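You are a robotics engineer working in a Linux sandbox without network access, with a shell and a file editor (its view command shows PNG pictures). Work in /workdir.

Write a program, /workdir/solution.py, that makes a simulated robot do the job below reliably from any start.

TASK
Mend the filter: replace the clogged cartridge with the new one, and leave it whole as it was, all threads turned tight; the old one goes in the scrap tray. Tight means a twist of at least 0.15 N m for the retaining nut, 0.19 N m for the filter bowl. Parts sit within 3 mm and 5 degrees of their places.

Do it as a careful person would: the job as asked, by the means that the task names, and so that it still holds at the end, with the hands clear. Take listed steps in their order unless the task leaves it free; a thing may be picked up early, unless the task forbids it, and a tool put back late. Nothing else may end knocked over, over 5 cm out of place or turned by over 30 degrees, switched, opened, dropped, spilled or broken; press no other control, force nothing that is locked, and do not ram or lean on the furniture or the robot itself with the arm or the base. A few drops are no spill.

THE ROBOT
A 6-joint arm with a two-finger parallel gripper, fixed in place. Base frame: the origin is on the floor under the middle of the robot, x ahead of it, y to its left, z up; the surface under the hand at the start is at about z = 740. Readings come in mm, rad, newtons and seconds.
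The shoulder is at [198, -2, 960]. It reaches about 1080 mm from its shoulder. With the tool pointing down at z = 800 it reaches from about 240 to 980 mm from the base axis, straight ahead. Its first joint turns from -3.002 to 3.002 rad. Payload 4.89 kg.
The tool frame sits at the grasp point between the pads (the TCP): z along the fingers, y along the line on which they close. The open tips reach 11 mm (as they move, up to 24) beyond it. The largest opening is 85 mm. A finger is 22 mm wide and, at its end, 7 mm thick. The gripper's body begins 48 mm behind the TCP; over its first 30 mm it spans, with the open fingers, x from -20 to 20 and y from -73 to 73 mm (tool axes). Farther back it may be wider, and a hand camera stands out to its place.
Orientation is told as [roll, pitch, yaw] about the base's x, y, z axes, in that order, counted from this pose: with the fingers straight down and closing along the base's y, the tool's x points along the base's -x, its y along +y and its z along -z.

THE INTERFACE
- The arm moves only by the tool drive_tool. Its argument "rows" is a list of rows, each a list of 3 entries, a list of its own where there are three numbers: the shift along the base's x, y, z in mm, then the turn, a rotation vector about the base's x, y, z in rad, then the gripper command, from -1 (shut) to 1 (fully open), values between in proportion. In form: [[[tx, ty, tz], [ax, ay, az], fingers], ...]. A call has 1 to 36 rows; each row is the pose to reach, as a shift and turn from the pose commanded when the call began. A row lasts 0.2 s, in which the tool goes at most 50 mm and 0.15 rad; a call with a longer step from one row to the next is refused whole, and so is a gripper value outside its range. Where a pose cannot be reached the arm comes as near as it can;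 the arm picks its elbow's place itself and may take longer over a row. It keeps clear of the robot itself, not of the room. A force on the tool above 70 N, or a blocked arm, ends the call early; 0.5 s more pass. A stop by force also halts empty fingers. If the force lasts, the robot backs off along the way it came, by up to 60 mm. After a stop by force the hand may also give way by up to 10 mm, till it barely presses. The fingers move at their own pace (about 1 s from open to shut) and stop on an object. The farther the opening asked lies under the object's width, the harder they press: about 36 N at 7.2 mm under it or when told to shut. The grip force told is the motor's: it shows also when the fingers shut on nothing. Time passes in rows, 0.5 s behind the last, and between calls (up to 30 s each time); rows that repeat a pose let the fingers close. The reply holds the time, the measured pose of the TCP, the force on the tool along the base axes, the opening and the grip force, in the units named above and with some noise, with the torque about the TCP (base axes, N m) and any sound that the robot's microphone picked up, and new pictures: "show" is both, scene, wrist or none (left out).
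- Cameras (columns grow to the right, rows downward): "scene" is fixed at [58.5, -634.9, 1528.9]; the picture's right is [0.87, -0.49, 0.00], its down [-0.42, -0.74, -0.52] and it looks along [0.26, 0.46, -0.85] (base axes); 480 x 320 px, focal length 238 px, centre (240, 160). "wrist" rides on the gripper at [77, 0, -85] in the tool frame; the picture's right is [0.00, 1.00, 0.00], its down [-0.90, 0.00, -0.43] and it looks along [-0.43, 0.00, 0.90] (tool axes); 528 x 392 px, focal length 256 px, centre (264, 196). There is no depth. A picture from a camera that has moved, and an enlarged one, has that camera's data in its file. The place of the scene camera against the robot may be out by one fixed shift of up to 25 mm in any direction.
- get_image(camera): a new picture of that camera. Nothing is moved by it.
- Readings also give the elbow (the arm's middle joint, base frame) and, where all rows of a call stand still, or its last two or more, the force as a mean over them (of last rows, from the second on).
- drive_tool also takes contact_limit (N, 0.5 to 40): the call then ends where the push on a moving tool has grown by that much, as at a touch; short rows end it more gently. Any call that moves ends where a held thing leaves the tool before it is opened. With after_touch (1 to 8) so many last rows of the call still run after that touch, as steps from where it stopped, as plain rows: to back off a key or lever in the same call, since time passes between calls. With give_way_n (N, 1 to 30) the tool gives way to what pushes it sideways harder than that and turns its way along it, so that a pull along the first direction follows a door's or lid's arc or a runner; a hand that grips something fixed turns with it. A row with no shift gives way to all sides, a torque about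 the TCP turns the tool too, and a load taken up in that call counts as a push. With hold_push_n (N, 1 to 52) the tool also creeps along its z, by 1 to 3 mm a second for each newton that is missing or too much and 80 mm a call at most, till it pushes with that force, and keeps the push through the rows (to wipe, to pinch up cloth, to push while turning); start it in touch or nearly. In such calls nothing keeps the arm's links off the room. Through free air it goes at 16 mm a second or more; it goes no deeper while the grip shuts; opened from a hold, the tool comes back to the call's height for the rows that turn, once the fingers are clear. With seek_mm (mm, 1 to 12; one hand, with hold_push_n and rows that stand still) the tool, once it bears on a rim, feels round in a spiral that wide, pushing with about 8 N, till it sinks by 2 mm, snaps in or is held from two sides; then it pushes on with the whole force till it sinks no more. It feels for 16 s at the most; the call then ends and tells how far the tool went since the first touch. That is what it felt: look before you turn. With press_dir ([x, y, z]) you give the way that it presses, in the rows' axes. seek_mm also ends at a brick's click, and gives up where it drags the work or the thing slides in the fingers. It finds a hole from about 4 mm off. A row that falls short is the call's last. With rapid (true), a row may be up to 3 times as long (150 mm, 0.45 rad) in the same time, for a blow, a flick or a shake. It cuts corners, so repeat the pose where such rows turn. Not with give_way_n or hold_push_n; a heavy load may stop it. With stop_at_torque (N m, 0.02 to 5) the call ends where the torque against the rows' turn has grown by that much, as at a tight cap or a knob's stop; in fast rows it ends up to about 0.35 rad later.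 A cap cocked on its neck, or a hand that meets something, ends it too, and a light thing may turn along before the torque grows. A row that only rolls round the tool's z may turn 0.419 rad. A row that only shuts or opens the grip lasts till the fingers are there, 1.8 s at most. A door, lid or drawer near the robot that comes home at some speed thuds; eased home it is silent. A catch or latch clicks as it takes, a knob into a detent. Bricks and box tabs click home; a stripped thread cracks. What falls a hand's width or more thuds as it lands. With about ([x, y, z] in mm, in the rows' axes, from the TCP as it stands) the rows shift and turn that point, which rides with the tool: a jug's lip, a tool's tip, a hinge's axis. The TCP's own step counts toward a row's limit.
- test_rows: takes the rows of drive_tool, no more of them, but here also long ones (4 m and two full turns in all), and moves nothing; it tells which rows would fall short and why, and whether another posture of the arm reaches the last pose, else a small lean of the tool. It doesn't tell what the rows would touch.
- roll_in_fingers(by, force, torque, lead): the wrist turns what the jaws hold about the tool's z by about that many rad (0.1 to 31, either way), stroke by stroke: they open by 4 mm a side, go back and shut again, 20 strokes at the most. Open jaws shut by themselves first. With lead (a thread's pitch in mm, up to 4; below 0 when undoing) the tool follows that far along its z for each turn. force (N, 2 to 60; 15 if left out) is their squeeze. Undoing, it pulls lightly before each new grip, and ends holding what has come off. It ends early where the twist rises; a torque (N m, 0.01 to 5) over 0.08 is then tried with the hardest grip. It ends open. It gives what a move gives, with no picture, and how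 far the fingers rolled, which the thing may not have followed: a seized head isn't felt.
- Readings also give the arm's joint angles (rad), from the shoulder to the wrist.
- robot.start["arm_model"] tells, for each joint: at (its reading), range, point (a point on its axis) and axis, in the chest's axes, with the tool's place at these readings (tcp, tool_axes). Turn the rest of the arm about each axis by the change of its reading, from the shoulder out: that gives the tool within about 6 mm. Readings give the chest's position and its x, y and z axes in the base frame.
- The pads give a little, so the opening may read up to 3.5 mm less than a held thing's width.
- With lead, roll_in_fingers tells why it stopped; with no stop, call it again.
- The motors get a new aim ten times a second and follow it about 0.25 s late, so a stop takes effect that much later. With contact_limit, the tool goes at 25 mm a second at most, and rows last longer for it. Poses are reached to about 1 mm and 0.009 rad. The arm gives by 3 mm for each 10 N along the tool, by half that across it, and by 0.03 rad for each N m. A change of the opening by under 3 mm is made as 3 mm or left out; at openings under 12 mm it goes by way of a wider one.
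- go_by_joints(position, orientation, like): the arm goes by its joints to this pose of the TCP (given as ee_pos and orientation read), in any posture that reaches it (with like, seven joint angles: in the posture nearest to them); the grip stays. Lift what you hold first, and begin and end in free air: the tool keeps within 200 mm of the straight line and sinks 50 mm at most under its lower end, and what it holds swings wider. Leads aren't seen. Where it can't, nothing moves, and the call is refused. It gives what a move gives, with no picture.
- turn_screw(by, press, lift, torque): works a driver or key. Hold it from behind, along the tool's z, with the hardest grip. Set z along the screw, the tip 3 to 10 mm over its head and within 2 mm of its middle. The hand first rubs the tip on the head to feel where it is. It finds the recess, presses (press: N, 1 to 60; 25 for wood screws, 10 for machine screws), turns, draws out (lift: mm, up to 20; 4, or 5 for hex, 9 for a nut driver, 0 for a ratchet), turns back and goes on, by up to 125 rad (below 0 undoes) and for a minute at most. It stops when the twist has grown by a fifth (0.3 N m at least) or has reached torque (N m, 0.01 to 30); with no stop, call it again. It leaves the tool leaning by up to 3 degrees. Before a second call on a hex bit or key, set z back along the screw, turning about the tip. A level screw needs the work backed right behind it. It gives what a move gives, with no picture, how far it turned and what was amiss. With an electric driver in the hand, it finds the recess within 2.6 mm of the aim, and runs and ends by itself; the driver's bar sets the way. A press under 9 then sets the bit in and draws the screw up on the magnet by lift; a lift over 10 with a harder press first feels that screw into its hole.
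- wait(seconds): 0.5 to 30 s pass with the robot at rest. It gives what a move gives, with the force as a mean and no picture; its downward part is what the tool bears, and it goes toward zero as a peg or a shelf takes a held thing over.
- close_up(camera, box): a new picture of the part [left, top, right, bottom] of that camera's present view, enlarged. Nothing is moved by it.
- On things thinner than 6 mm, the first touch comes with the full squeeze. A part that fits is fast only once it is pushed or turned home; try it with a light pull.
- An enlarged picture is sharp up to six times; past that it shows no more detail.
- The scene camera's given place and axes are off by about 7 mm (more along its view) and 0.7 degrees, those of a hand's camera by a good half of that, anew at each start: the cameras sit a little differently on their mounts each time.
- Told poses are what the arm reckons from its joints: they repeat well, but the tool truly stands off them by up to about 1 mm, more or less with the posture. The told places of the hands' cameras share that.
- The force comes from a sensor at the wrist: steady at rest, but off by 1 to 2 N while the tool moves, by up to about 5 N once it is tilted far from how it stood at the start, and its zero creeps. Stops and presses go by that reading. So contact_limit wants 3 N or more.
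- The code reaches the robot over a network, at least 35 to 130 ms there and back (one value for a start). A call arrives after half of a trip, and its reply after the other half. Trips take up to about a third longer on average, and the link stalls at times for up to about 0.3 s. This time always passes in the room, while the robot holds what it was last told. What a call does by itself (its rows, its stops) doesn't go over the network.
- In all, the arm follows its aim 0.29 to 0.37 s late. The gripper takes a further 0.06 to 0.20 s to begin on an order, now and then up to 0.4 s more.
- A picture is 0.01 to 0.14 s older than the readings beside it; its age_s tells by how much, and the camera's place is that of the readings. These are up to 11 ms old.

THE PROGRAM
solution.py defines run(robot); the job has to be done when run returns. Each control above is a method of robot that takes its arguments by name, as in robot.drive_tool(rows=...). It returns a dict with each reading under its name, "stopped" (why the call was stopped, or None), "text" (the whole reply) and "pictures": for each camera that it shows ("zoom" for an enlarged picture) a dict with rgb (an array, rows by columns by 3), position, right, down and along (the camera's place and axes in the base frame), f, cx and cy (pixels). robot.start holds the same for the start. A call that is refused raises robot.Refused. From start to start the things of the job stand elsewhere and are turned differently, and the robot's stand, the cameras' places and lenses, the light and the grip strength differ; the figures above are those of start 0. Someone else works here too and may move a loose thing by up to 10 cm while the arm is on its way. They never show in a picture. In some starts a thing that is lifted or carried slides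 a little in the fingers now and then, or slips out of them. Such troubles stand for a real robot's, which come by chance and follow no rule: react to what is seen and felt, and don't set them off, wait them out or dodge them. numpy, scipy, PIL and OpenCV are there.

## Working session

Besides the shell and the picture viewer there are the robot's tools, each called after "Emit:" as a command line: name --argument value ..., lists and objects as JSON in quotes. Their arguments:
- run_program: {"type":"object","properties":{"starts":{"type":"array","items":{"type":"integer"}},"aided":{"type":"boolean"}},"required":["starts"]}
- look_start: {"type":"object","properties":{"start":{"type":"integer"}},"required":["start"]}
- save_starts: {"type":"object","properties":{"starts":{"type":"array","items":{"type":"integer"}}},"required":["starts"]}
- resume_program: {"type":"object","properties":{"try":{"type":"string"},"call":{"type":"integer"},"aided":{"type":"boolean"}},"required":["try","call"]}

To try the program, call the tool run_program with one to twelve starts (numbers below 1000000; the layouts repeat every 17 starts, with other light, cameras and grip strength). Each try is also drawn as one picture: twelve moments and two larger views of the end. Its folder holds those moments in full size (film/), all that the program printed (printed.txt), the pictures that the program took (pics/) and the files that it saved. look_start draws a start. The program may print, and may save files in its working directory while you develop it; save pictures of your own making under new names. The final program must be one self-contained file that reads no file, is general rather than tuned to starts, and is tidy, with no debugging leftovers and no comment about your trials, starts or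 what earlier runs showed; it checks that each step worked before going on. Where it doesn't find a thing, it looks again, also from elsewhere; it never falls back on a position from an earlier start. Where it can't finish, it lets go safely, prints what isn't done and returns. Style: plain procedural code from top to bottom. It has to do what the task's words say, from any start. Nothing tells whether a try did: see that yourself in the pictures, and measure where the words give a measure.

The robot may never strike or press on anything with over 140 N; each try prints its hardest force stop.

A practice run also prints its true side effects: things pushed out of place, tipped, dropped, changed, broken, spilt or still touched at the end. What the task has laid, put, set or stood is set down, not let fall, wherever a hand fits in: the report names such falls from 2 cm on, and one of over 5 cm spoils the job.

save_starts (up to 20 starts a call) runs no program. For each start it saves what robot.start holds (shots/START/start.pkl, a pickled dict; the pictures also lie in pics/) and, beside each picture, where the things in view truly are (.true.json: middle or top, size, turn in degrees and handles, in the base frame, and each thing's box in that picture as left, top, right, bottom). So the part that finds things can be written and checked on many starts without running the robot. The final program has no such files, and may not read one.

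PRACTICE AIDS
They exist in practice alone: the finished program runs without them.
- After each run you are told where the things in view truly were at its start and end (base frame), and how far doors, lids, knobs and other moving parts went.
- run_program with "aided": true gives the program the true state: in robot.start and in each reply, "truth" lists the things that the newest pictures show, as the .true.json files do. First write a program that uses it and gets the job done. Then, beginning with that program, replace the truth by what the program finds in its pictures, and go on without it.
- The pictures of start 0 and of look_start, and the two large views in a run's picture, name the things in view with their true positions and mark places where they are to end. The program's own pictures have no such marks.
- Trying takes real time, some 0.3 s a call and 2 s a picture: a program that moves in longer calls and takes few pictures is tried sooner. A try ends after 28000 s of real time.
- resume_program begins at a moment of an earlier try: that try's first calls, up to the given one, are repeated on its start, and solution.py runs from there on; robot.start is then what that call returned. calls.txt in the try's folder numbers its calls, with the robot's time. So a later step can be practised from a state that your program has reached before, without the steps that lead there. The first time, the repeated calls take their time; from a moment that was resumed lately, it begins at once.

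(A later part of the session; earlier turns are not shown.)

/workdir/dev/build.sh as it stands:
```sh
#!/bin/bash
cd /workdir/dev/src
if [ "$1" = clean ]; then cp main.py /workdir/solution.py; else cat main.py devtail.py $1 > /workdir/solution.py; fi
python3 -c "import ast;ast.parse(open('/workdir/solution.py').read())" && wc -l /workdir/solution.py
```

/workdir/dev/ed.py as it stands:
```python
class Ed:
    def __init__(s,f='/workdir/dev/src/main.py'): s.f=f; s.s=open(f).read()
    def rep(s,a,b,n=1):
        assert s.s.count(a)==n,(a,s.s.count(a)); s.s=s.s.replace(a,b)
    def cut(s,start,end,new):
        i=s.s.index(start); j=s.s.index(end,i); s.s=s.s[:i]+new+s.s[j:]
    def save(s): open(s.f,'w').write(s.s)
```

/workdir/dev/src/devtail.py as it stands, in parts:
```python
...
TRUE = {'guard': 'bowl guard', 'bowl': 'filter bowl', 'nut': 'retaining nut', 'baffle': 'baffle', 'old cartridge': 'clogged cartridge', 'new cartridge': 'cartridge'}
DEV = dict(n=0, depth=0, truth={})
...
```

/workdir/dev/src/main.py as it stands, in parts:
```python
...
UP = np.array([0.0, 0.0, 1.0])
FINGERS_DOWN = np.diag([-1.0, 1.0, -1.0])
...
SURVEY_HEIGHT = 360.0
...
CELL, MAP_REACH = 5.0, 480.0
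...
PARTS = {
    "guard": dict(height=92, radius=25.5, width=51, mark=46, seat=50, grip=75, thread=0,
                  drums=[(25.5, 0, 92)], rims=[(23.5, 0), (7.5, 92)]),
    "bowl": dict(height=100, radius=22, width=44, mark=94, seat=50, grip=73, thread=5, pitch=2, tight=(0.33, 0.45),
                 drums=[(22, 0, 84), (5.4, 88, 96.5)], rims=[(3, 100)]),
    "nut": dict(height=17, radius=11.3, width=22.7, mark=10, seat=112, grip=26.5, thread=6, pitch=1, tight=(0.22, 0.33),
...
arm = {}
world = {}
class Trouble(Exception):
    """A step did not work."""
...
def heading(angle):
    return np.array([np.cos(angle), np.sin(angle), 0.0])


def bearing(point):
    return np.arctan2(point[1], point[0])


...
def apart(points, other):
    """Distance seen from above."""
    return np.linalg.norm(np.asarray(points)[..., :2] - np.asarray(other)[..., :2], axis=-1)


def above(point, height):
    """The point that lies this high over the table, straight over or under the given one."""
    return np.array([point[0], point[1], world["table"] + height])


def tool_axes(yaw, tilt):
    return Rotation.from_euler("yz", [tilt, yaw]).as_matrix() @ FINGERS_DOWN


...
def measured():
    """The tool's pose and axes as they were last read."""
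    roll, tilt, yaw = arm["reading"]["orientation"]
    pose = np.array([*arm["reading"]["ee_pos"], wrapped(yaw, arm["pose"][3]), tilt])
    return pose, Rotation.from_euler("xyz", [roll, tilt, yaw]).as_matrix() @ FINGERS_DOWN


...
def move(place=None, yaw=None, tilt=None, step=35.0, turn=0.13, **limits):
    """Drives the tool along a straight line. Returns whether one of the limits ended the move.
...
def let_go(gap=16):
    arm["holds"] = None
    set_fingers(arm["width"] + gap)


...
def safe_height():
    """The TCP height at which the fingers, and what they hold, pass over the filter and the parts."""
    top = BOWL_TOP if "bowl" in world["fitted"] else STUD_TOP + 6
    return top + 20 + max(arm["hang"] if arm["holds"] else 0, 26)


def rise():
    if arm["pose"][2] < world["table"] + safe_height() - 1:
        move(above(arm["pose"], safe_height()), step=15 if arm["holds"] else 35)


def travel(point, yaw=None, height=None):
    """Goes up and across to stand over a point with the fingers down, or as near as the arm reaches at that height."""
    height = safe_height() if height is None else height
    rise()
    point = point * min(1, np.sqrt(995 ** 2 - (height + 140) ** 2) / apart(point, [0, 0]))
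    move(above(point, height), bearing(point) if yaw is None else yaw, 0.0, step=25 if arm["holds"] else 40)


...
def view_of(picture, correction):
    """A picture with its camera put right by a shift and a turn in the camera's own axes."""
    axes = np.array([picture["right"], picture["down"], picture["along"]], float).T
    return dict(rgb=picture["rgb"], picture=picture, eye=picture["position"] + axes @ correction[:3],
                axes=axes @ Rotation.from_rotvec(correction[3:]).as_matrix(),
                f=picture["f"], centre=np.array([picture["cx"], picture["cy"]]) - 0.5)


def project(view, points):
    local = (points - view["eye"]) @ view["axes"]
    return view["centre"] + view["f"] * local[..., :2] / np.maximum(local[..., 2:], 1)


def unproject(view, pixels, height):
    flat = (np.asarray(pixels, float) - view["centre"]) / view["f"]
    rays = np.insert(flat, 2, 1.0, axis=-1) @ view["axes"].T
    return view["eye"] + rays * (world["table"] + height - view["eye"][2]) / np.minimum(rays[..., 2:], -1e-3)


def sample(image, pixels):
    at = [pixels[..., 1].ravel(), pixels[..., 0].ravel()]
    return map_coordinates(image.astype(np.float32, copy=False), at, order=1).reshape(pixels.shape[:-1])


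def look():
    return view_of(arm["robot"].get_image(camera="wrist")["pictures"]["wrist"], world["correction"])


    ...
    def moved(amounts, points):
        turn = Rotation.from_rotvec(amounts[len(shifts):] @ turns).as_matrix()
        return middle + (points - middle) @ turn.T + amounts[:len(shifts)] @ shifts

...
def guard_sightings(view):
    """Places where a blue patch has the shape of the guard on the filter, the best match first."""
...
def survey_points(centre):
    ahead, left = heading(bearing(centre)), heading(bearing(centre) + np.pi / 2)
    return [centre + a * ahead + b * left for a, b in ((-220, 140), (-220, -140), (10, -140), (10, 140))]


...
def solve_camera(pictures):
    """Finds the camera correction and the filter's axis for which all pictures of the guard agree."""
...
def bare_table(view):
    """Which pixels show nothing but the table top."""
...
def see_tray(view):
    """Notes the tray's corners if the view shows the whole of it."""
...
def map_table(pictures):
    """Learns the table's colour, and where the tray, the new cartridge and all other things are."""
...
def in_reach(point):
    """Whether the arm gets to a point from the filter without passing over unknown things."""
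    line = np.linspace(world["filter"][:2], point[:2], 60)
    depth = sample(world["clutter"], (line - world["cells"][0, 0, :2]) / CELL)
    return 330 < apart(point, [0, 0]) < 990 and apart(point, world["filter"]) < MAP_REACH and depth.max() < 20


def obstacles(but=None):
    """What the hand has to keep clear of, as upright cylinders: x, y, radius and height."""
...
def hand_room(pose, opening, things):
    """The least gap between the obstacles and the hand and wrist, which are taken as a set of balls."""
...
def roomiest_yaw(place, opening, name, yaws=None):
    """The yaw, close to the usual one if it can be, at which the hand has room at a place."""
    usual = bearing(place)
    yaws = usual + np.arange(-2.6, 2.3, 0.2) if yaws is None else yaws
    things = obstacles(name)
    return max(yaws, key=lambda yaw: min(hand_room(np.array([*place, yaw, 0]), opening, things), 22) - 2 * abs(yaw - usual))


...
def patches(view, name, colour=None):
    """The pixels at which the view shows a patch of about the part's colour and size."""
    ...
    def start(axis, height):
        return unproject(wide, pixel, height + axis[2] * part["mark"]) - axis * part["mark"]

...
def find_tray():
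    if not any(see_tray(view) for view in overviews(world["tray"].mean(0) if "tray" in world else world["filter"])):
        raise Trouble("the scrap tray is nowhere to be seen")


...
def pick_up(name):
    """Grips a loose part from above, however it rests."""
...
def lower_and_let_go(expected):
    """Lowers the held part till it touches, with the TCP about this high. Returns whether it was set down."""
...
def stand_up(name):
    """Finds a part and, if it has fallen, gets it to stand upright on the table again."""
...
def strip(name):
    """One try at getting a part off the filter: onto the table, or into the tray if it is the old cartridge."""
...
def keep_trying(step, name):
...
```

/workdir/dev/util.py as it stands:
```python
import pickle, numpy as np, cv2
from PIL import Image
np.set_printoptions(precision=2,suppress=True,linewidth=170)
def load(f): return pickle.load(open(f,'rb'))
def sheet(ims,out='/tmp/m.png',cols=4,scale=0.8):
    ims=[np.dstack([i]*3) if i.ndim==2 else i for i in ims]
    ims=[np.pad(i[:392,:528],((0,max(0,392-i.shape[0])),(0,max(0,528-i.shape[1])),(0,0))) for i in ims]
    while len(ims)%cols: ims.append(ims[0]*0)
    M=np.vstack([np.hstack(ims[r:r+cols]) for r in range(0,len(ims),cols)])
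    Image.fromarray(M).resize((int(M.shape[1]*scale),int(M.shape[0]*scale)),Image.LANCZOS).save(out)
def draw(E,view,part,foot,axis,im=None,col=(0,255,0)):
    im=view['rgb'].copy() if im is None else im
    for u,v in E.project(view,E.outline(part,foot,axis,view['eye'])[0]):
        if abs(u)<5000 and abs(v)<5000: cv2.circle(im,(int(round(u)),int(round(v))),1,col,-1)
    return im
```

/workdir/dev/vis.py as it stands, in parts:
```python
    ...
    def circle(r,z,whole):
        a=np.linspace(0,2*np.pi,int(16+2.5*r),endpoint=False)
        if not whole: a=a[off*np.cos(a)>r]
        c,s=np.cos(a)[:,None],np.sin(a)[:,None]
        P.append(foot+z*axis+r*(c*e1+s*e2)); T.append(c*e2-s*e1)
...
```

View /tmp/m.png

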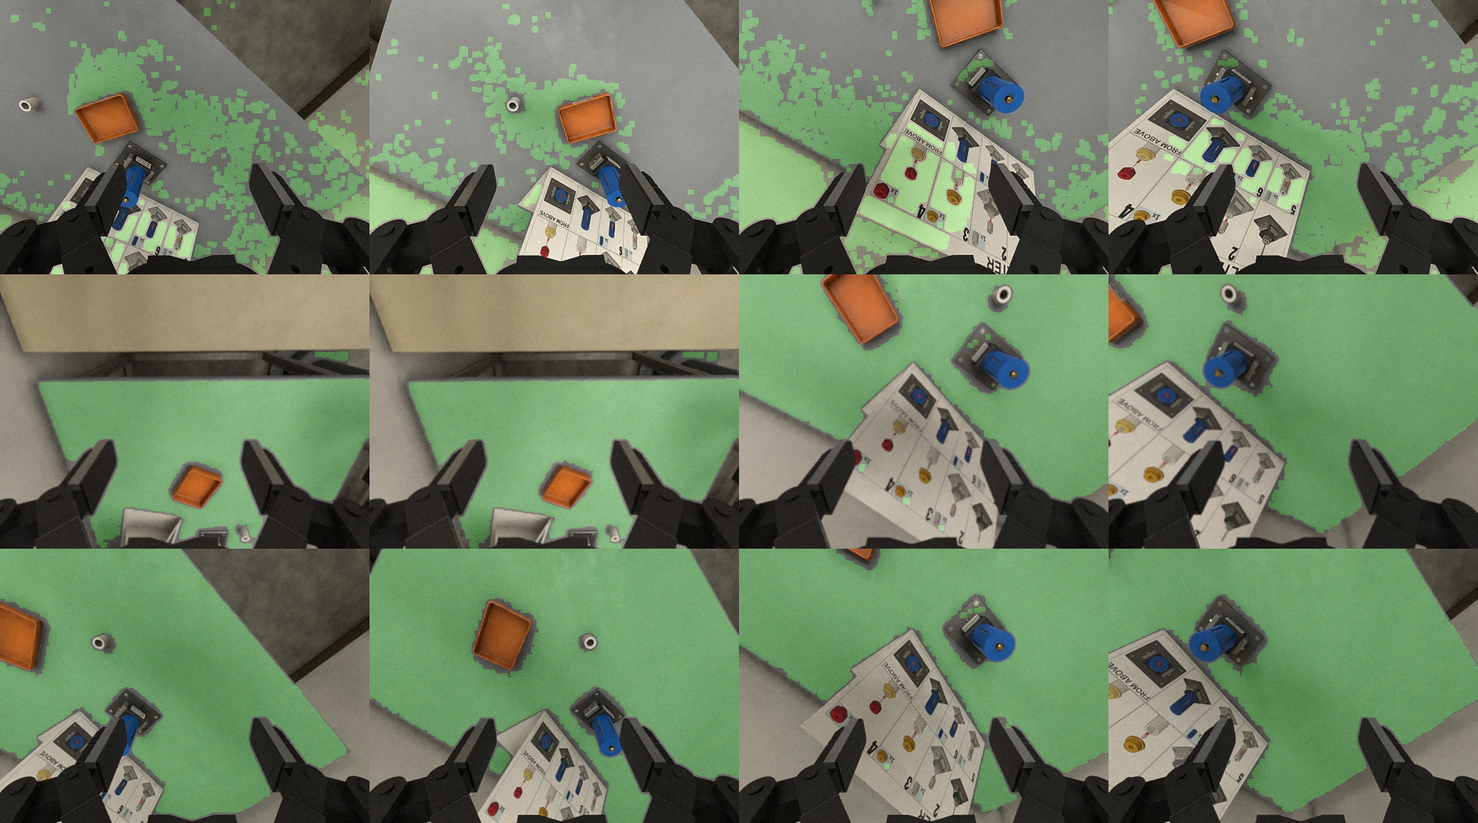

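```bash
cd /workdir; head -22 runs/020_start11/log.txt | grep -v TRUTH | cut -c1-190; head -14 runs/021_start8/log.txt | grep -v TRUTH | cut -c1-190; python3 - <<'E'
import pickle,glob,numpy as np
for s in (8,11,3,4):
    st=pickle.load(open(f'shots/{s}/start.pkl','rb')); print(s,st['ee_pos'],st['orientation'],st['joint angles'])
f=sorted(glob.glob('runs/020_start11/p0*.pkl'))[0]
print(pickle.load(open(f,'rb'))['r']['text'])
E
```

```text
     > find_filter 
       < guard_sightings  ([ 451.13 -651.02  790.  ])
       < guard_sightings  ()
       > survey [ 451.13 -651.02  790.  ]
   1     drive n21 t1.2 p[-184.5, -749.9, 1046.3] o[0.001, 0.0, -0.009] F[0.0, 0.1, 0.1] Tz0.0 w85.1 g0.0   
   2     get_image 
         < guard_sightings  ()
   3     drive n14 t2.5 p[-184.6, -749.9, 1046.3] o[0.001, 0.0, -0.009] F[-0.3, 0.1, -0.1] Tz0.0 w85.1 g0.2   
   4     get_image 
         < guard_sightings  ()
   5     drive n16 t6.6 p[341.6, -738.7, 1100.3] o[-0.005, 0.0, -0.96] F[0.2, 1.3, 0.0] Tz-0.01 w85.1 g0.1   
   6     get_image 
         < guard_sightings  ([ 463.84 -648.14  790.  ])
   7     drive n10 t9.7 p[572.1, -579.3, 1100.2] o[-0.005, -0.002, -0.96] F[-0.3, 0.3, -0.6] Tz0.02 w85.1 g0.1   
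   8     get_image 
     > find_filter 
       < guard_sightings  ([ 585.43 -669.92  790.  ])
       < guard_sightings  ()
       > survey [ 585.43 -669.92  790.  ]
   1     drive n21 t5.2 p[546.1, -411.7, 1099.7] o[0.002, 0.002, -0.855] F[-0.2, -0.1, 0.4] Tz-0.01 w85.3 g0.0   
   2     get_image 
         < guard_sightings  ([ 575.32 -630.52  790.  ])
   3     drive n9 t7.9 p[335.3, -596.3, 1099.9] o[0.002, 0.003, -0.855] F[0.4, 0.0, 0.3] Tz0.0 w85.3 g0.0   
   4     get_image 
8 [-109.9, -768.3, 1024.2] [0.0, 0.0, 0.0] [-1.96, 0.73, 0.0, 0.869, 1.599, 1.571, -1.958]
11 [-188.8, -752.4, 1046.2] [0.0, 0.0, 0.0] [-2.059, 0.749, 0.0, 0.778, 1.527, 1.571, -2.059]
3 [-29.4, -560.1, 1094.4] [-0.002, -0.002, 0.0] [-1.969, 0.145, 0.0, 1.539, 1.686, 1.569, -1.969]
4 [314.4, -296.3, 1097.6] [-0.002, 0.002, 0.002] [-1.21, -0.297, 0.0, 1.937, 1.641, 1.573, -1.211]
time: 1.2
ee_pos: [-184.5, -749.9, 1046.3]
orientation: [0.001, 0.0, -0.009]
force: [0.0, 0.1, 0.1]
ft_torque: [-0.01, 0.01, 0.0]
grip_width: 85.1
grasp_force: 0.0
joint angles: [-2.056, 0.737, 0.0, 0.799, 1.536, 1.571, -2.047]
elbow: [-67.0, -256.0, 1275.1]
out of reach, approached as far as the arm can: row 1 (row 1: the arm would meet the robot's body; short by 33.0 mm and 0.052 rad)
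joints allow a turn about the tool's z of: [5.061, -0.873]
chest position: [-0.2, 0.1, 959.8]
chest axes: [[1.0, 0.0, 0.0], [0.0, 1.0, 0.0], [0.0, 0.0, 1.0]]
```

```bash
cd /workdir/dev; python3 - <<'E'
from ed import Ed
e=Ed()
e.rep('''class Trouble(Exception):
    """A step did not work."""
''','''class Trouble(Exception):
    """A step did not work."""


class OutOfReach(Trouble):
    """The arm cannot get to a pose."""
''')
e.rep('''        elif stopped or "short" in arm["reading"]["text"]:
''','''        elif stopped or "out of reach" in arm["reading"]["text"]:
''')
e.rep('''            return True
    return False


def set_fingers''','''            return True
        if np.abs(arm["pose"] - batch[-1])[:3].max() > 8 or np.abs(arm["pose"] - batch[-1])[3:].max() > 0.1:
            raise OutOfReach("the arm cannot reach the place")
    return False


def set_fingers''')
e.rep('''def look_closely(''','''def look_from(point, height=SURVEY_HEIGHT, yaw=None):
    """A picture from over a point, or from as far as the arm gets on the way there."""
    if not arm["holds"]:
        arm["opening"] = 85
    with suppress(OutOfReach):
        travel(point, yaw, height)
    return look()


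def look_closely(''')
e.rep('import cv2\n','from contextlib import suppress\n\nimport cv2\n')
e.cut('def survey(guess):','def solve_camera(','''def swing_to(angle):
    """Takes the hand round the robot in an arc, which keeps the elbow away from the robot's mast."""
    start, radius = bearing(arm["pose"]), max(apart(arm["pose"], [0, 0]), 600)
    for between in np.linspace(start, angle, 1 + int(abs(angle - start) / 0.3))[1:]:
        with suppress(OutOfReach):
            travel(radius * heading(between), height=SURVEY_HEIGHT)


def survey(guess):
    """Takes pictures from high up round a guess. Returns them if they agree that the guard is there."""
    swing_to(bearing(guess))
    views = [look_from(point, yaw=bearing(guess)) for point in survey_points(guess)]
    feet = [foot for view in views for foot in guard_sightings(view)[:2] if apart(foot, guess) < 130]
    if len(feet) < 2 or np.sum(apart(feet, np.median(feet, 0)) < 20) < 2:
        return None
    world["filter"] = np.median(feet, 0)
    return [view["picture"] for view in views]


def find_filter():
    """Starts from what the first pictures show, and sweeps the hand camera round if that fails."""
    views = [view_of(picture, np.zeros(6)) for picture in arm["robot"].start["pictures"].values()]
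    first = bearing(arm["pose"])
    for swing in (0, 0.5, 1.0, 1.5, -0.5, -1.0, -1.5, None):
        for guess in [foot for view in views for foot in guard_sightings(view)[:2]]:
            pictures = survey(guess)
            if pictures:
                return pictures
        if swing is not None:
            angle = np.clip(first - np.sign(first) * swing, -2.6, 2.6)
            swing_to(angle)
            views = [look_from(680 * heading(angle))]
    raise Trouble("the filter was not found")


''')
e.rep('''    travel(world["filter"], yaw, top + 110)
    view = look()
''','''    view = look_from(world["filter"], top + 110)
''')
e.rep('''    arm["opening"] = 85
    travel(point, height=max(safe_height(), PARTS[name]["height"] + 100))
    view = look()
''','''    view = look_from(point, max(safe_height(), PARTS[name]["height"] + 100))
''')
e.rep('''            arm["opening"] = 85
            travel(point, bearing(point) + swing, SURVEY_HEIGHT)
            yield look()
''','''            yield look_from(point, yaw=bearing(point) + swing)
''')
e.cut('def scrap(name):','def strip(name):','''def view_of_tray():
    """Looks at the tray from over it, finding it again if it has been moved."""
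    view = look_from(world["tray"].mean(0), 215)
    if see_tray(view):
        return view
    find_tray()
    return look_from(world["tray"].mean(0), 215)


def scrap(name):
    """Sets the held cartridge down in the middle of the tray."""
    view_of_tray()
    spot = world["tray"].mean(0)
    travel(spot, roomiest_yaw(above(spot, 4 + arm["hang"]), arm["width"] + 16, name))
    if not lower_and_let_go(4 + arm["hang"]):
        raise Trouble("something is in the way in the tray")
    world["loose"][name] = (above(spot, 0), UP)


def in_tray(name):
    """Looks whether a part is inside the tray's rim."""
    view = view_of_tray()
    points = [unproject(view, pixel, 20) for pixel in patches(view, name, name + " in the tray")]
    return any(cv2.pointPolygonTest(world["tray"], tuple(point[:2]), True) > 8 for point in points)


''')
e.rep('''    world["grey"] = np.median(colours[colours.min(1) > 0], 0)
    clutter = ~np.any([sample(bare_table(view), project(view, cells)) > 0.9 for view in views], 0)
''','''    colours = colours[colours.min(1) > 0]
    tints = colours / colours.mean(1, keepdims=True)
    world["grey"] = np.median(tints, 0) * np.median(colours.mean(1))
    bare = np.any([sample(bare_table(view), project(view, cells)) > 0.9 for view in views], 0)
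    clutter = cv2.morphologyEx(bare.astype(np.uint8), cv2.MORPH_OPEN, np.ones((7, 7), np.uint8)) == 0
''')
e.save()
E
cat > t_map.py <<'E'
import sys,glob,time; sys.path.insert(0,'src')
import main as E
from util import *
ims=[]
E.find=lambda *a:None; E.find_tray=lambda:print('NO TRAY')
for run in sorted(sum([glob.glob(f'../runs/{a}*') for a in sys.argv[1:]],[])):
    fs=sorted(glob.glob(run+'/p0*.pkl')); D=[load(f) for f in fs]
    Ws=[d['world'] for d in D]
    E.world.clear(); E.world.update(max(Ws,key=lambda w:len(w['loose']))); W=E.world
    W.pop('tray',None); E.map_table([d['pic'] for d in D[:4]])
    im=np.dstack([np.where(W['clutter']>0,90,220)]*3).astype(np.uint8); im=cv2.resize(im,None,fx=2,fy=2,interpolation=0)
    P=lambda p: tuple(int(v) for v in (np.array(p[:2])-W['cells'][0,0,:2])/2.5)
    for x,y,r,h in E.obstacles():
        if h<200: cv2.circle(im,P((x,y)),max(1,int(r/2.5)),(255,0,0),1)
    for t in [t for d in D for t in d['truth'] or [] if t['name']=='leaflet'][:1]:
        cv2.polylines(im,[np.int32([P(q) for q in cv2.boxPoints((t['centre'][:2],t['size'][:2],t['yaw']))])],True,(255,0,255),2)
    for r in (480,820): cv2.circle(im,P((0,0)),int(r/2.5),(0,160,0),1)
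    im=im[::-1].copy(); cv2.putText(im,run[8:],(5,30),0,1,(0,0,255),2)
    ims.append(np.pad(im,((0,0),(0,0),(0,0))))
ims=[cv2.resize(i,(264,264),interpolation=cv2.INTER_AREA) for i in ims]
while len(ims)%6: ims.append(ims[0]*0)
Image.fromarray(np.vstack([np.hstack(ims[r:r+6]) for r in range(0,len(ims),6)])).save('/tmp/m.png')
E
python3 t_map.py 020 021 016
```

```text
Traceback (most recent call last):
  File "/workdir/dev/t_map.py", line 10, in <module>
    W.pop('tray',None); E.map_table([d['pic'] for d in D[:4]])
                        ~~~~~~~~~~~^^^^^^^^^^^^^^^^^^^^^^^^^^^
  File "/workdir/dev/src/main.py", line 522, in map_table
    cells = np.dstack([*np.meshgrid(line, line), np.zeros((len(line),) * 2)]) + above(world["filter"], 0)
                                                                                      ~~~~~^^^^^^^^^^
KeyError: 'filter'
```

View /tmp/m.png

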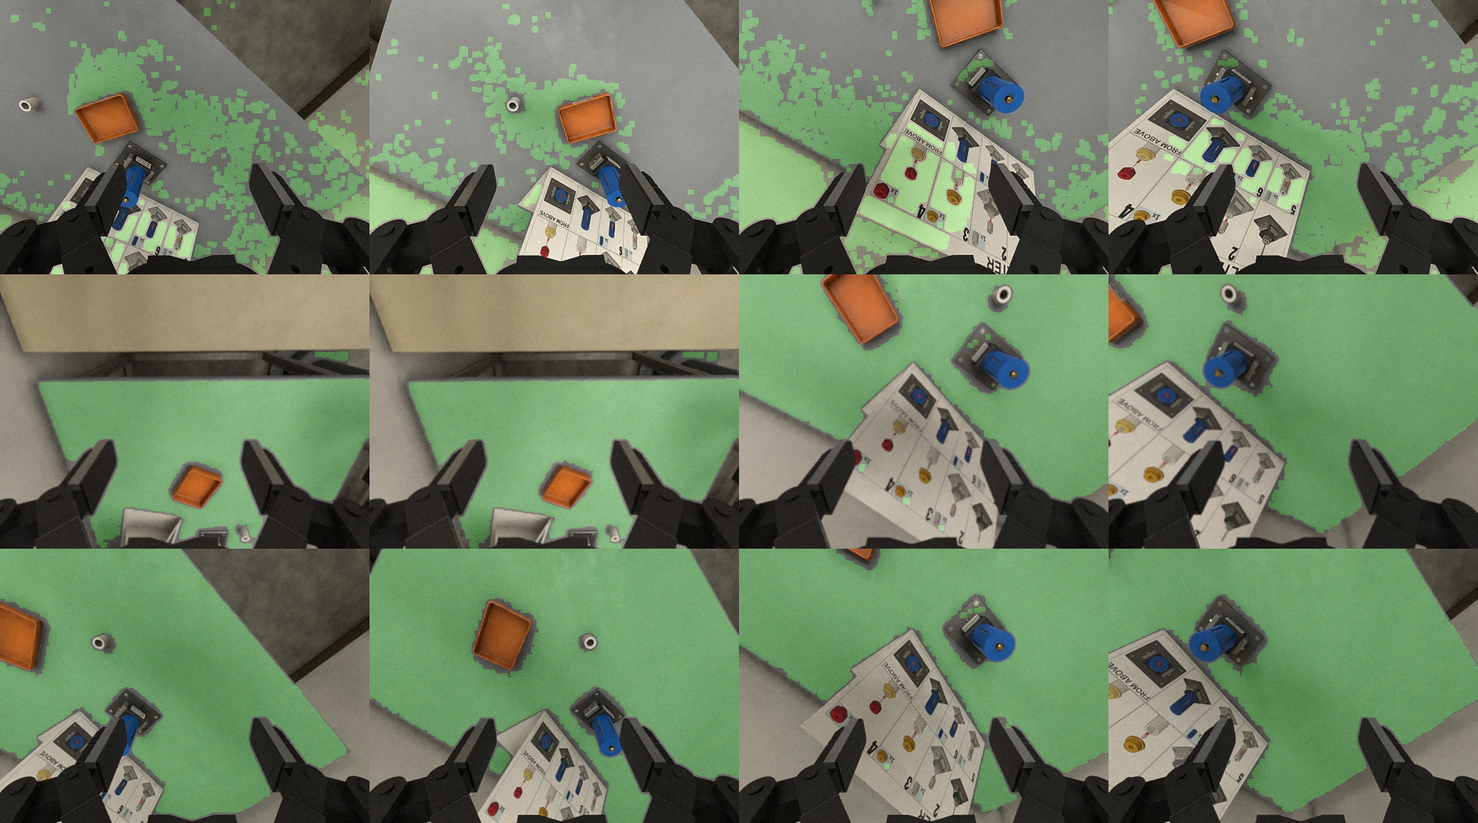

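```bash
cd /workdir/dev; sed -i "s/max(Ws,key=lambda w:len(w\['loose'\]))/max(Ws[::-1],key=lambda w:len(w['loose']))/" t_map.py; python3 t_map.py 020 021 016
```

```text
(no output)
```

View /tmp/m.png

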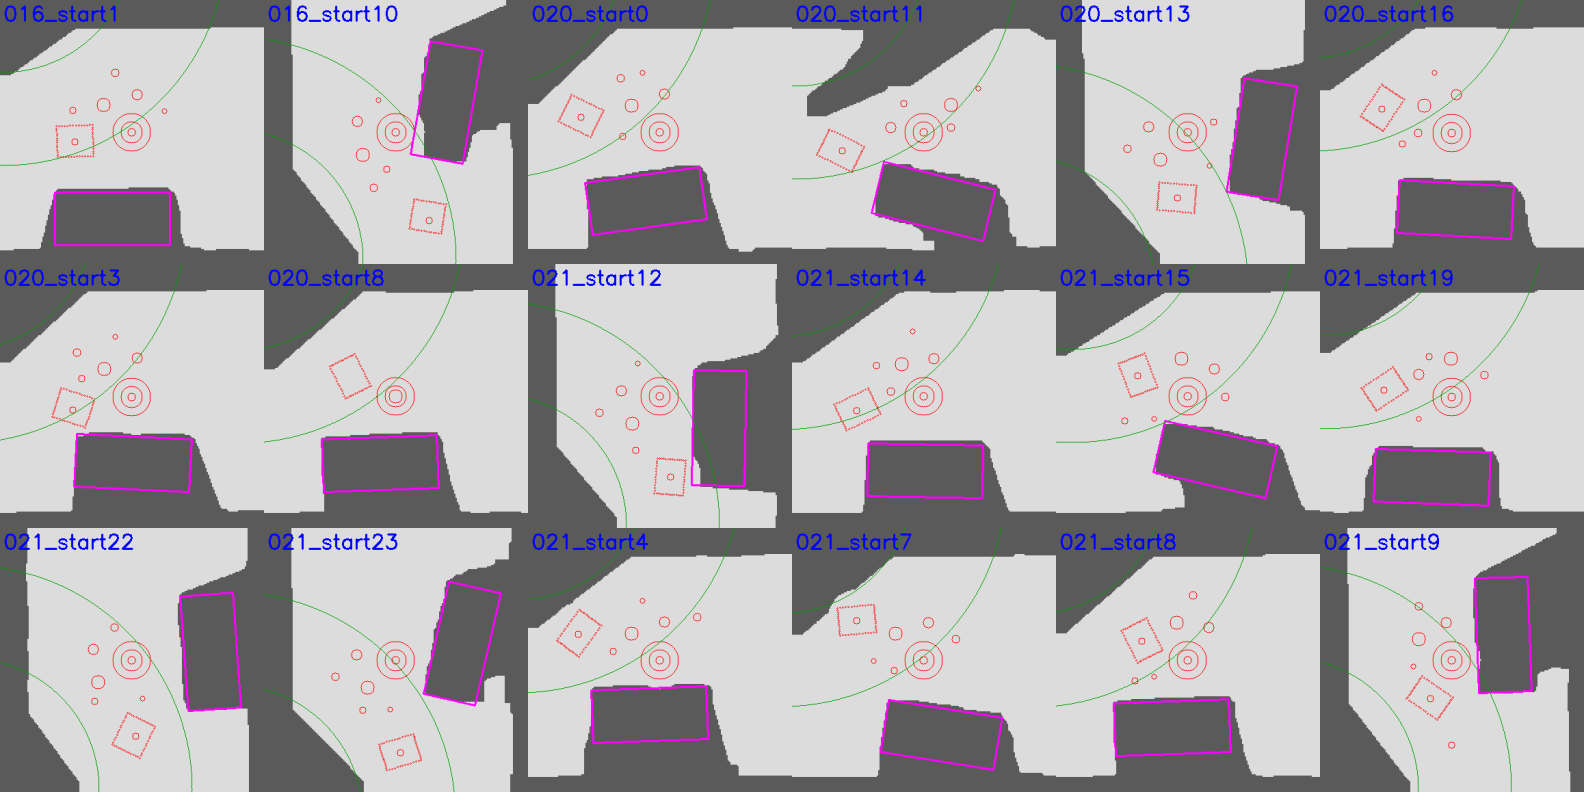

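```bash
cd /workdir/dev; python3 - <<'E'
from ed import Ed
e=Ed()
e.rep('CELL, MAP_REACH = 5.0, 480.0','CELL, WORK_REACH, MAP_REACH = 5.0, 480.0, 720.0')
e.rep('< MAP_REACH + 100:','< WORK_REACH + 100:')
e.rep('apart(point, world["filter"]) < MAP_REACH and','apart(point, world["filter"]) < WORK_REACH and')
e.rep('''    clutter &= apart(cells, world["filter"]) > 105
''','''    clutter = (clutter | (apart(cells, world["filter"]) > MAP_REACH - 80)) & (apart(cells, world["filter"]) > 105)
''') if False else None
e.rep('''    return np.array(found + [(*point[:2], 0, 265) for point in border])
''','''    return np.array(found + [(*point[:2], 0, 265 if apart(point, [0, 0]) > 620 else 40) for point in border])
''')
e.rep('''    border = world["cells"][(world["clutter"] > 0) & (world["clutter"] < 1.2 * CELL)][::2]
''','''    border = world["cells"][(world["clutter"] > 0) & (world["clutter"] < 1.2 * CELL)][::3]
''')
e.rep('''    spots = spots[(radius > 450) & (radius < 860) & (apart(spots, world["tray"].mean(0)) > 100)]
''','''    spots = spots[(radius > 450) & (radius < 860) & (apart(spots, world["tray"].mean(0)) > 100)
                  & (apart(spots, world["filter"]) < WORK_REACH)]
''')
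e.rep('''def set_fingers(opening):''','''def can_reach(poses):
    rows = [[list(map(float, shift)), list(map(float, turn)), 1.0] for shift, turn in map(step_to, poses)]
    return "short by" not in arm["robot"].test_rows(rows=rows)["text"]


def set_fingers(opening):''')
e.rep('''        stopped = send([(pose[:3] - arm["pose"][:3], Rotation.from_matrix(tool_axes(*pose[3:]) @ arm["axes"].T).as_rotvec())
                        for pose in batch], **limits)
''','''        stopped = send(map(step_to, batch), **limits)
''')
e.rep('''def send(steps''','''def step_to(pose):
    """The shift and the turn from the commanded pose to another one."""
    return pose[:3] - arm["pose"][:3], Rotation.from_matrix(tool_axes(*pose[3:]) @ arm["axes"].T).as_rotvec()


def send(steps''')
e.cut('def turning_place(','# ---------------------------------------------------------------- finding the parts','''def leans(name):
    """How far the hand leans when it grips a part to turn it over, and when it sets it down."""
    return (-0.78, 1.27) if name == "baffle" else (-np.pi / 6, np.pi / 3)


def turning_place(name):
    """A spot and a yaw at which the hand has room to lean far over to either side."""
    things = obstacles(name)
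    first, last = leans(name)
    choices = []
    for spot in world["cells"][::7, ::7].reshape(-1, 3):
        if 480 < apart(spot, [0, 0]) < 850 and in_reach(spot) and (apart(things, spot) - things[:, 2]).min() > 70:
            near = things[apart(things, spot) < 450]
            for yaw in bearing(spot) - 0.25 + np.array([-1.8, -1.1, 0, 1.1, 1.8]):
                poses = [np.array([*above(spot, 25), yaw, tilt]) for tilt in (first, 0, last / 2, last)]
                room = min(hand_room(pose, 70, near) for pose in poses)
                choices.append((0.04 * apart(spot, world["filter"]) - min(room, 40), poses))
    for _, poses in sorted(choices, key=lambda choice: choice[0])[:30]:
        if can_reach([poses[1] + [0, 0, 200, 0, 0], *poses]):
            return poses[0][:3], poses[0][3]
    raise Trouble(f"there is no room to stand the {name} up")


''')
e.rep('''    first, last, lowest = (-0.78, 1.27, 26.5) if name == "baffle" else (-np.pi / 6, np.pi / 3, 27.5)
''','''    first, last = leans(name)
''')
e.rep('up = max(lowest - high, high - 20)','up = max(27.2 - high, high - 20)')
e.save()
E
cat > t_turn.py <<'E'
import sys,glob,time; sys.path.insert(0,'src')
import main as E
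from util import *
E.find=lambda *a:None; E.can_reach=lambda p:True
ims=[]
for run in sorted(glob.glob('../runs/020_*')+glob.glob('../runs/021_*')+glob.glob('../runs/016_*')):
    D=[load(f) for f in sorted(glob.glob(run+'/p0*.pkl'))]
    E.world.clear(); E.world.update(max([d['world'] for d in D[::-1]],key=lambda w:len(w['loose']))); W=E.world
    E.map_table([d['pic'] for d in D[:4]])
    im=np.dstack([np.where(W['clutter']>0,90,220)]*3).astype(np.uint8)
    P=lambda p: tuple(int(v) for v in (np.array(p[:2])-W['cells'][0,0,:2])/5)
    for x,y,r,h in E.obstacles():
        if r>0: cv2.circle(im,P((x,y)),max(1,int(r/5)),(255,0,0),1)
    o=run[8:]
    for name,c in (('nut',(0,0,255)),('baffle',(0,160,0))):
        t=time.time(); spot,yaw=E.turning_place(name); th=E.obstacles(name); f,l=E.leans(name)
        o+=f" | {spot[:2].round()} {yaw-E.bearing(spot):.2f} {[round(E.hand_room(np.array([*E.above(spot,25),yaw,t_]),70,th)) for t_ in (f,0,l/2,l)]} {time.time()-t:.1f}s"
        cv2.line(im,P(spot),P(spot+230*E.heading(yaw)),c,1); cv2.circle(im,P(spot),3,c,1)
    print(o); ims.append(im[::-1][10:-10,10:-10])
while len(ims)%6: ims.append(ims[0]*0)
Image.fromarray(np.vstack([np.hstack(ims[r:r+6]) for r in range(0,len(ims),6)])).save('/tmp/m.png')
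E
python3 t_turn.py; grep -n "> build new cartridge" -A3 ../runs/021_start14/log.txt | head -4 | cut -c1-100;  grep -n "> build new cartridge" -A3 ../runs/021_start9/log.txt | head -4 | cut -c1-100
```

```text
016_start1 | [ 275. -475.] -1.35 [59, 61, 62, 41] 0.9s | [ 100. -755.] -0.25 [35, 42, 42, 36] 1.1s
016_start10 | [475. 694.] 0.85 [41, 71, 97, 84] 1.0s | [405. 624.] -0.25 [30, 38, 55, 28] 1.1s
020_start0 | [ 390. -460.] -1.35 [26, 31, 30, 12] 0.6s | [ 460. -425.] 0.85 [14, 47, 13, -1] 0.6s
020_start11 | [  -5. -634.] 0.85 [17, 14, 11, 12] 0.3s | [  -5. -634.] 0.85 [19, 14, 10, -6] 0.2s
020_start13 | [684. 200.] -0.25 [40, 43, 50, 47] 0.7s | [684. 200.] -0.25 [31, 43, 49, 37] 0.9s
020_start16 | [ 430. -526.] 0.85 [34, 30, 20, 20] 0.6s | [ 360. -526.] -2.05 [1, 46, 33, -3] 0.5s
020_start3 | [ 320. -530.] 1.55 [36, 41, 42, 27] 0.6s | [ 250. -635.] -0.25 [13, 27, 33, 14] 0.6s
020_start8 | [ 619. -495.] 0.85 [45, 49, 45, 45] 0.8s | [ 654. -495.] 0.85 [45, 67, 60, 56] 0.9s
021_start12 | [510. 660.] 0.85 [40, 69, 112, 109] 0.8s | [440. 660.] -0.25 [43, 44, 41, 37] 0.8s
021_start14 | [ 394. -474.] -2.05 [18, 20, 33, 20] 0.6s | [ 149. -824.] -0.25 [15, 26, 31, 15] 0.6s
021_start15 | [  86. -635.] -0.25 [51, 60, 64, 46] 1.0s | [  86. -635.] -0.25 [44, 60, 63, 40] 1.2s
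021_start19 | [ 379. -441.] -2.05 [44, 42, 38, 35] 0.9s | [ 659. -511.] 0.85 [29, 51, 32, 29] 0.8s
021_start22 | [335. 381.] -2.05 [50, 52, 43, 41] 0.9s | [475. 661.] -0.25 [40, 65, 79, 62] 0.9s
021_start23 | [371. 411.] -2.05 [41, 47, 37, 19] 0.7s | [406. 691.] -0.25 [6, 24, 41, 34] 0.7s
021_start4 | [ 394. -475.] -2.05 [31, 32, 37, 24] 0.6s | [ 149. -825.] -0.25 [28, 23, 31, 9] 0.5s
021_start7 | [ 220. -741.] -0.25 [54, 36, 92, 71] 0.9s | [ 220. -741.] -0.25 [36, 36, 87, 49] 1.0s
021_start8 | [ 234. -635.] 0.85 [23, 32, 59, 25] 0.7s | [ 444. -425.] 0.85 [14, 27, 11, -1] 0.9s
021_start9 | [441. 205.] -1.35 [41, 46, 46, 40] 1.2s | [371. 380.] 0.85 [21, 36, 35, 21] 1.2s
453:     > build new cartridge
454-       > find new cartridge
455-         > examine new cartridge [ 347.78 -584.58  757.7 ]
456- 226       drive n7 t565.9 p[348.1, -584.1, 915.5] o[0.003, 0.0, -1.031] F[0.8, 0.3, -1.2] Tz-0.
447:     > build new cartridge
448-       > find new cartridge
449-         > examine new cartridge [603.63 161.71 757.7 ]
450- 226       drive n7 t562.2 p[603.6, 161.5, 915.5] o[0.0, 0.003, 0.265] F[-0.3, 0.0, 0.0] Tz-0.02
```

View /tmp/m.png

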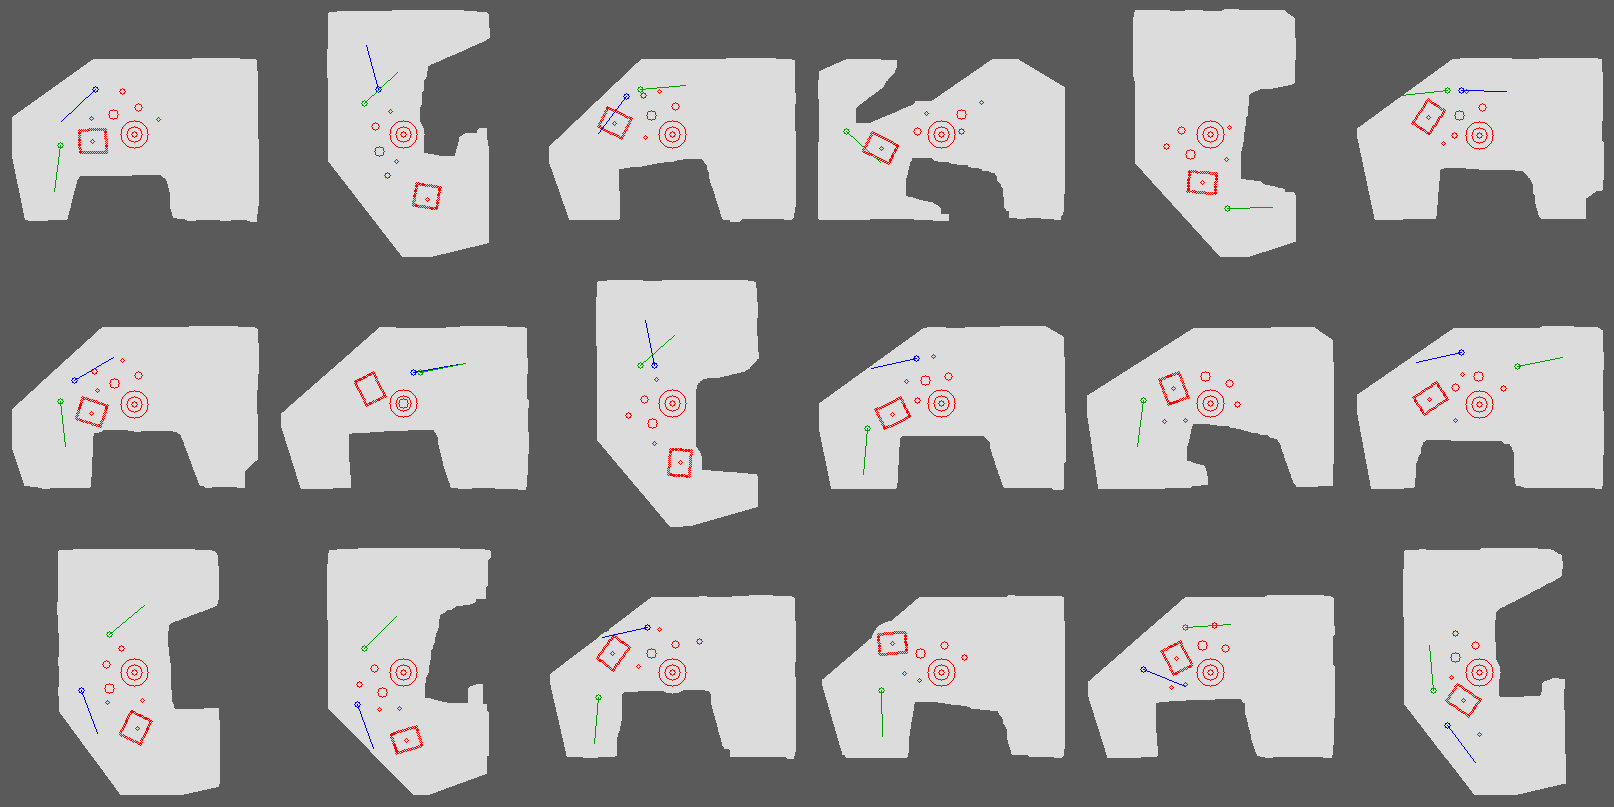

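```bash
cd /workdir/dev; python3 - <<'E'
from ed import Ed
e=Ed()
e.rep('''        if 480 < apart(spot, [0, 0]) < 850 and in_reach(spot) and (apart(things, spot) - things[:, 2]).min() > 70:
            near = things[apart(things, spot) < 450]
            for yaw in bearing(spot) - 0.25 + np.array([-1.8, -1.1, 0, 1.1, 1.8]):
                poses = [np.array([*above(spot, 25), yaw, tilt]) for tilt in (first, 0, last / 2, last)]
                room = min(hand_room(pose, 70, near) for pose in poses)
                choices.append((0.04 * apart(spot, world["filter"]) - min(room, 40), poses))
''','''        if not (480 < apart(spot, [0, 0]) < 900 and in_reach(spot) and (apart(things, spot) - things[:, 2]).min() > 70):
            continue
        for yaw in bearing(spot) - 0.25 + np.array([-1.8, -1.15, -0.5, 0.5, 1.15, 1.8]):
            if apart(spot + 240 * heading(yaw), [0, 0]) < 950:
                poses = [np.array([*above(spot, 25), yaw, tilt]) for tilt in (first, 0, last / 2, last)]
                room = min(hand_room(pose, 70, things) for pose in [*poses, poses[1] + [0, 0, 0, np.pi, 0]])
                choices.append((0.04 * apart(spot, world["filter"]) - min(room, 40), poses))
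''')
e.save()
E
python3 t_turn.py | cut -c1-130
cat > src/x_resume.py <<'E'

import glob
def restore(robot, run, call):
    arm.update(robot=robot, reading=robot.start, pose=np.zeros(5), opening=85, holds=None)
    arm["pose"][3] = bearing(robot.start['ee_pos'])
    arm["pose"], arm["axes"] = measured()
    fs = sorted(glob.glob(f'/workdir/runs/{run}/p0*.pkl'))
    D = [pickle.load(open(f, 'rb')) for f in fs if int(f[-8:-4]) <= call]
    world.update(D[-1]['world']); world['failures'] = 0
    d = D[0]; A = Rotation.from_euler('xyz', d['r']['orientation']).as_matrix() @ FINGERS_DOWN
    lens = view_of(d['pic'], np.zeros(6))
    arm["lens"] = dict(lens, eye=(lens["eye"] - d['r']['ee_pos']) @ A, axes=A.T @ lens["axes"])
    global find
    f, find = find, lambda *a: None
    tray = world['tray']; map_table([d['pic'] for d in D[:4]]); find = f; world['tray'] = tray
def truth_of(name):
    for t in arm['robot'].get_image(camera='wrist')['truth']:
        if t['name'] == TRUE[name]: return f"{np.round(np.array(t['centre']) - above(world['filter'], 0))} tilt {t['tilt']}"
def drop(name, dx, dy, height=None, tilt=0.0):
    stand_up(name); pick_up(name)
    a = bearing(world['filter'])
    travel(world['filter'] + dx * heading(a) + dy * heading(a + np.pi / 2), a + (1.5 if tilt else 0))
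    move(tilt=tilt)
    if height: move(above(arm['pose'], height))
    let_go(); world['lost at'] = arm['pose'][:3]; rise()
    travel(world['lost at'], height=250)
    print('drop', name, dx, dy, tilt, '->', truth_of(name), end=' ')
    n = DEV['n']
    try:
        keep_trying(stand_up, name); print('| up', truth_of(name), DEV['n'] - n)
    except Trouble as t:
        print('| FAIL', t, truth_of(name)); return False
    return True
E
cat > src/x_drop.py <<'E'
def _run(robot):
    restore(robot, '021_start14', 225)
    print(robot.test_rows(rows=[[[0,0,50],[0,0,0],1]])['text'], '||', robot.test_rows(rows=[[[0,0,50],[0,0,0],1],[[0,-900,50],[0,0,0],1]])['text'])
    drop('new cartridge', -260, 40, 60, 1.0)
    drop('nut', -260, 40, 60, 1.1)
    drop('guard', -260, 40, 100, 0.9)
    drop('bowl', -260, 40, 100, 0.9)
E
sed -i 's/devtail.py $1/devtail.py $@/' build.sh; ./build.sh x_resume.py x_drop.py
```

```text
016_start1 | [ 275. -475.] -1.40 [63, 61, 64, 41] 2.1s | [ 170. -545.] -0.75 [46, 45, 36, 30] 2.5s
016_start10 | [510. 169.] -1.40 [49, 56, 48, 45] 2.7s | [335. 554.] 0.25 [42, 40, 28, 29] 2.9s
020_start0 | [ 390. -460.] -1.40 [27, 30, 29, 13] 1.1s | [ 460. -460.] 0.90 [27, 21, 1, -1] 1.2s
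020_start11 | [ 695. -564.] 1.55 [19, 41, 34, 11] 0.8s | [ 660. -599.] 1.55 [6, 9, 26, 13] 0.6s
020_start13 | [369. 410.] -1.40 [34, 41, 38, 27] 1.7s | [299. 445.] 0.25 [11, 24, 27, 20] 2.2s
020_start16 | [ 395. -526.] 0.90 [43, 34, 28, 16] 1.1s | [ 360. -526.] 0.90 [11, 41, 31, -1] 1.1s
020_start3 | [ 320. -530.] 1.55 [36, 41, 42, 27] 1.4s | [ 355. -530.] 1.55 [24, 35, 22, 9] 1.6s
020_start8 | [ 549. -425.] 0.25 [63, 52, 67, 48] 2.1s | [ 549. -425.] 0.25 [53, 52, 76, 37] 2.0s
021_start12 | [545. 695.] 1.55 [43, 94, 101, 40] 2.0s | [335. 555.] 0.25 [42, 50, 29, 48] 2.6s
021_start14 | [ 394. -474.] -2.05 [18, 20, 33, 20] 1.6s | [ 254. -579.] -0.75 [16, 26, 8, 3] 1.3s
021_start15 | [  51. -670.] 0.25 [56, 71, 77, 51] 2.8s | [  51. -705.] 0.25 [73, 63, 60, 41] 2.7s
021_start19 | [ 379. -441.] -2.05 [44, 42, 38, 35] 1.8s | [ 519. -441.] 0.25 [43, 31, 39, 13] 1.9s
021_start22 | [545. 696.] 1.55 [44, 49, 43, 42] 2.2s | [335. 556.] 0.25 [43, 40, 29, 29] 2.3s
021_start23 | [371. 411.] -2.05 [41, 47, 37, 19] 1.6s | [406. 341.] -1.40 [28, 23, 15, 7] 1.7s
021_start4 | [ 394. -475.] -2.05 [31, 32, 37, 24] 1.1s | [  79. -685.] 0.25 [1, 14, 6, 37] 1.0s
021_start7 | [ 255. -706.] -0.75 [39, 64, 65, 45] 2.0s | [ 255. -706.] -0.75 [19, 62, 53, 32] 2.1s
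021_start8 | [ 234. -635.] 0.90 [23, 32, 64, 33] 1.2s | [ 269. -705.] -0.75 [12, 32, 23, 4] 1.6s
021_start9 | [721. 205.] -0.75 [44, 71, 70, 64] 2.9s | [686.  65.] 0.25 [43, 47, 67, 66] 2.9s
1205 /workdir/solution.py
```

Emit:
resume_program --try "021_start14" --call 225 --aided true

```text
start 14: the program ran to its end; ended at 3825 s after 1283 calls; force stops 0; side effects: none; picture: runs/022_start14/film.png
truly, at the start (base frame, mm): cartridge middle [348.0, -585.0, 757.0], turned 100.0 degrees; filter bowl middle [520.0, -700.0, 840.0], turned 180.0 degrees; bowl guard middle [520.0, -700.0, 836.0], turned 180.0 degrees; clogged cartridge middle [520.0, -700.0, 824.0], turned 180.0 degrees; scrap tray top [276.0, -750.0, 744.0], turned -155.0 degrees
truly, at the end (base frame, mm): 
every row is in reach || would fall short: row 2 (row 2: joint 3 at its end (1 is at the shoulder); short by 801.0 mm and 0.0 rad; no clear posture reaches the last pose from here)
drop new cartridge -260 40 1.0 -> [-79. 174.  13.] tilt 90 Trying again: the new cartridge does not stay upright.
Trying again: the new cartridge does not stay upright.
Trying again: the new cartridge does not stay upright.
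Trying again: the new cartridge does not stay upright.
Trying again: the new cartridge does not stay upright.
| up None 724
drop nut -260 40 1.1 -> None Trying again: the fingers did not close on the nut.
Trying again: the nut is nowhere to be seen.
Trying again: the nut is nowhere to be seen.
| up None 233
drop guard -260 40 0.9 -> None Trying again: the guard is nowhere to be seen.
Trying again: the guard is nowhere to be seen.
Trying again: the guard is nowhere to be seen.
Trying again: the guard is nowhere to be seen.
Trying again: the guard is nowhere to be seen.
Trying again: the guard is nowhere to be seen.
Trying again: the guard is nowhere to be seen.
Trying again: the guard is nowhere to be seen.
| FAIL the guard is nowhere to be seen None
drop bowl -260 40 0.9 -> None | up None 41
calls 1283 cpu 658
```

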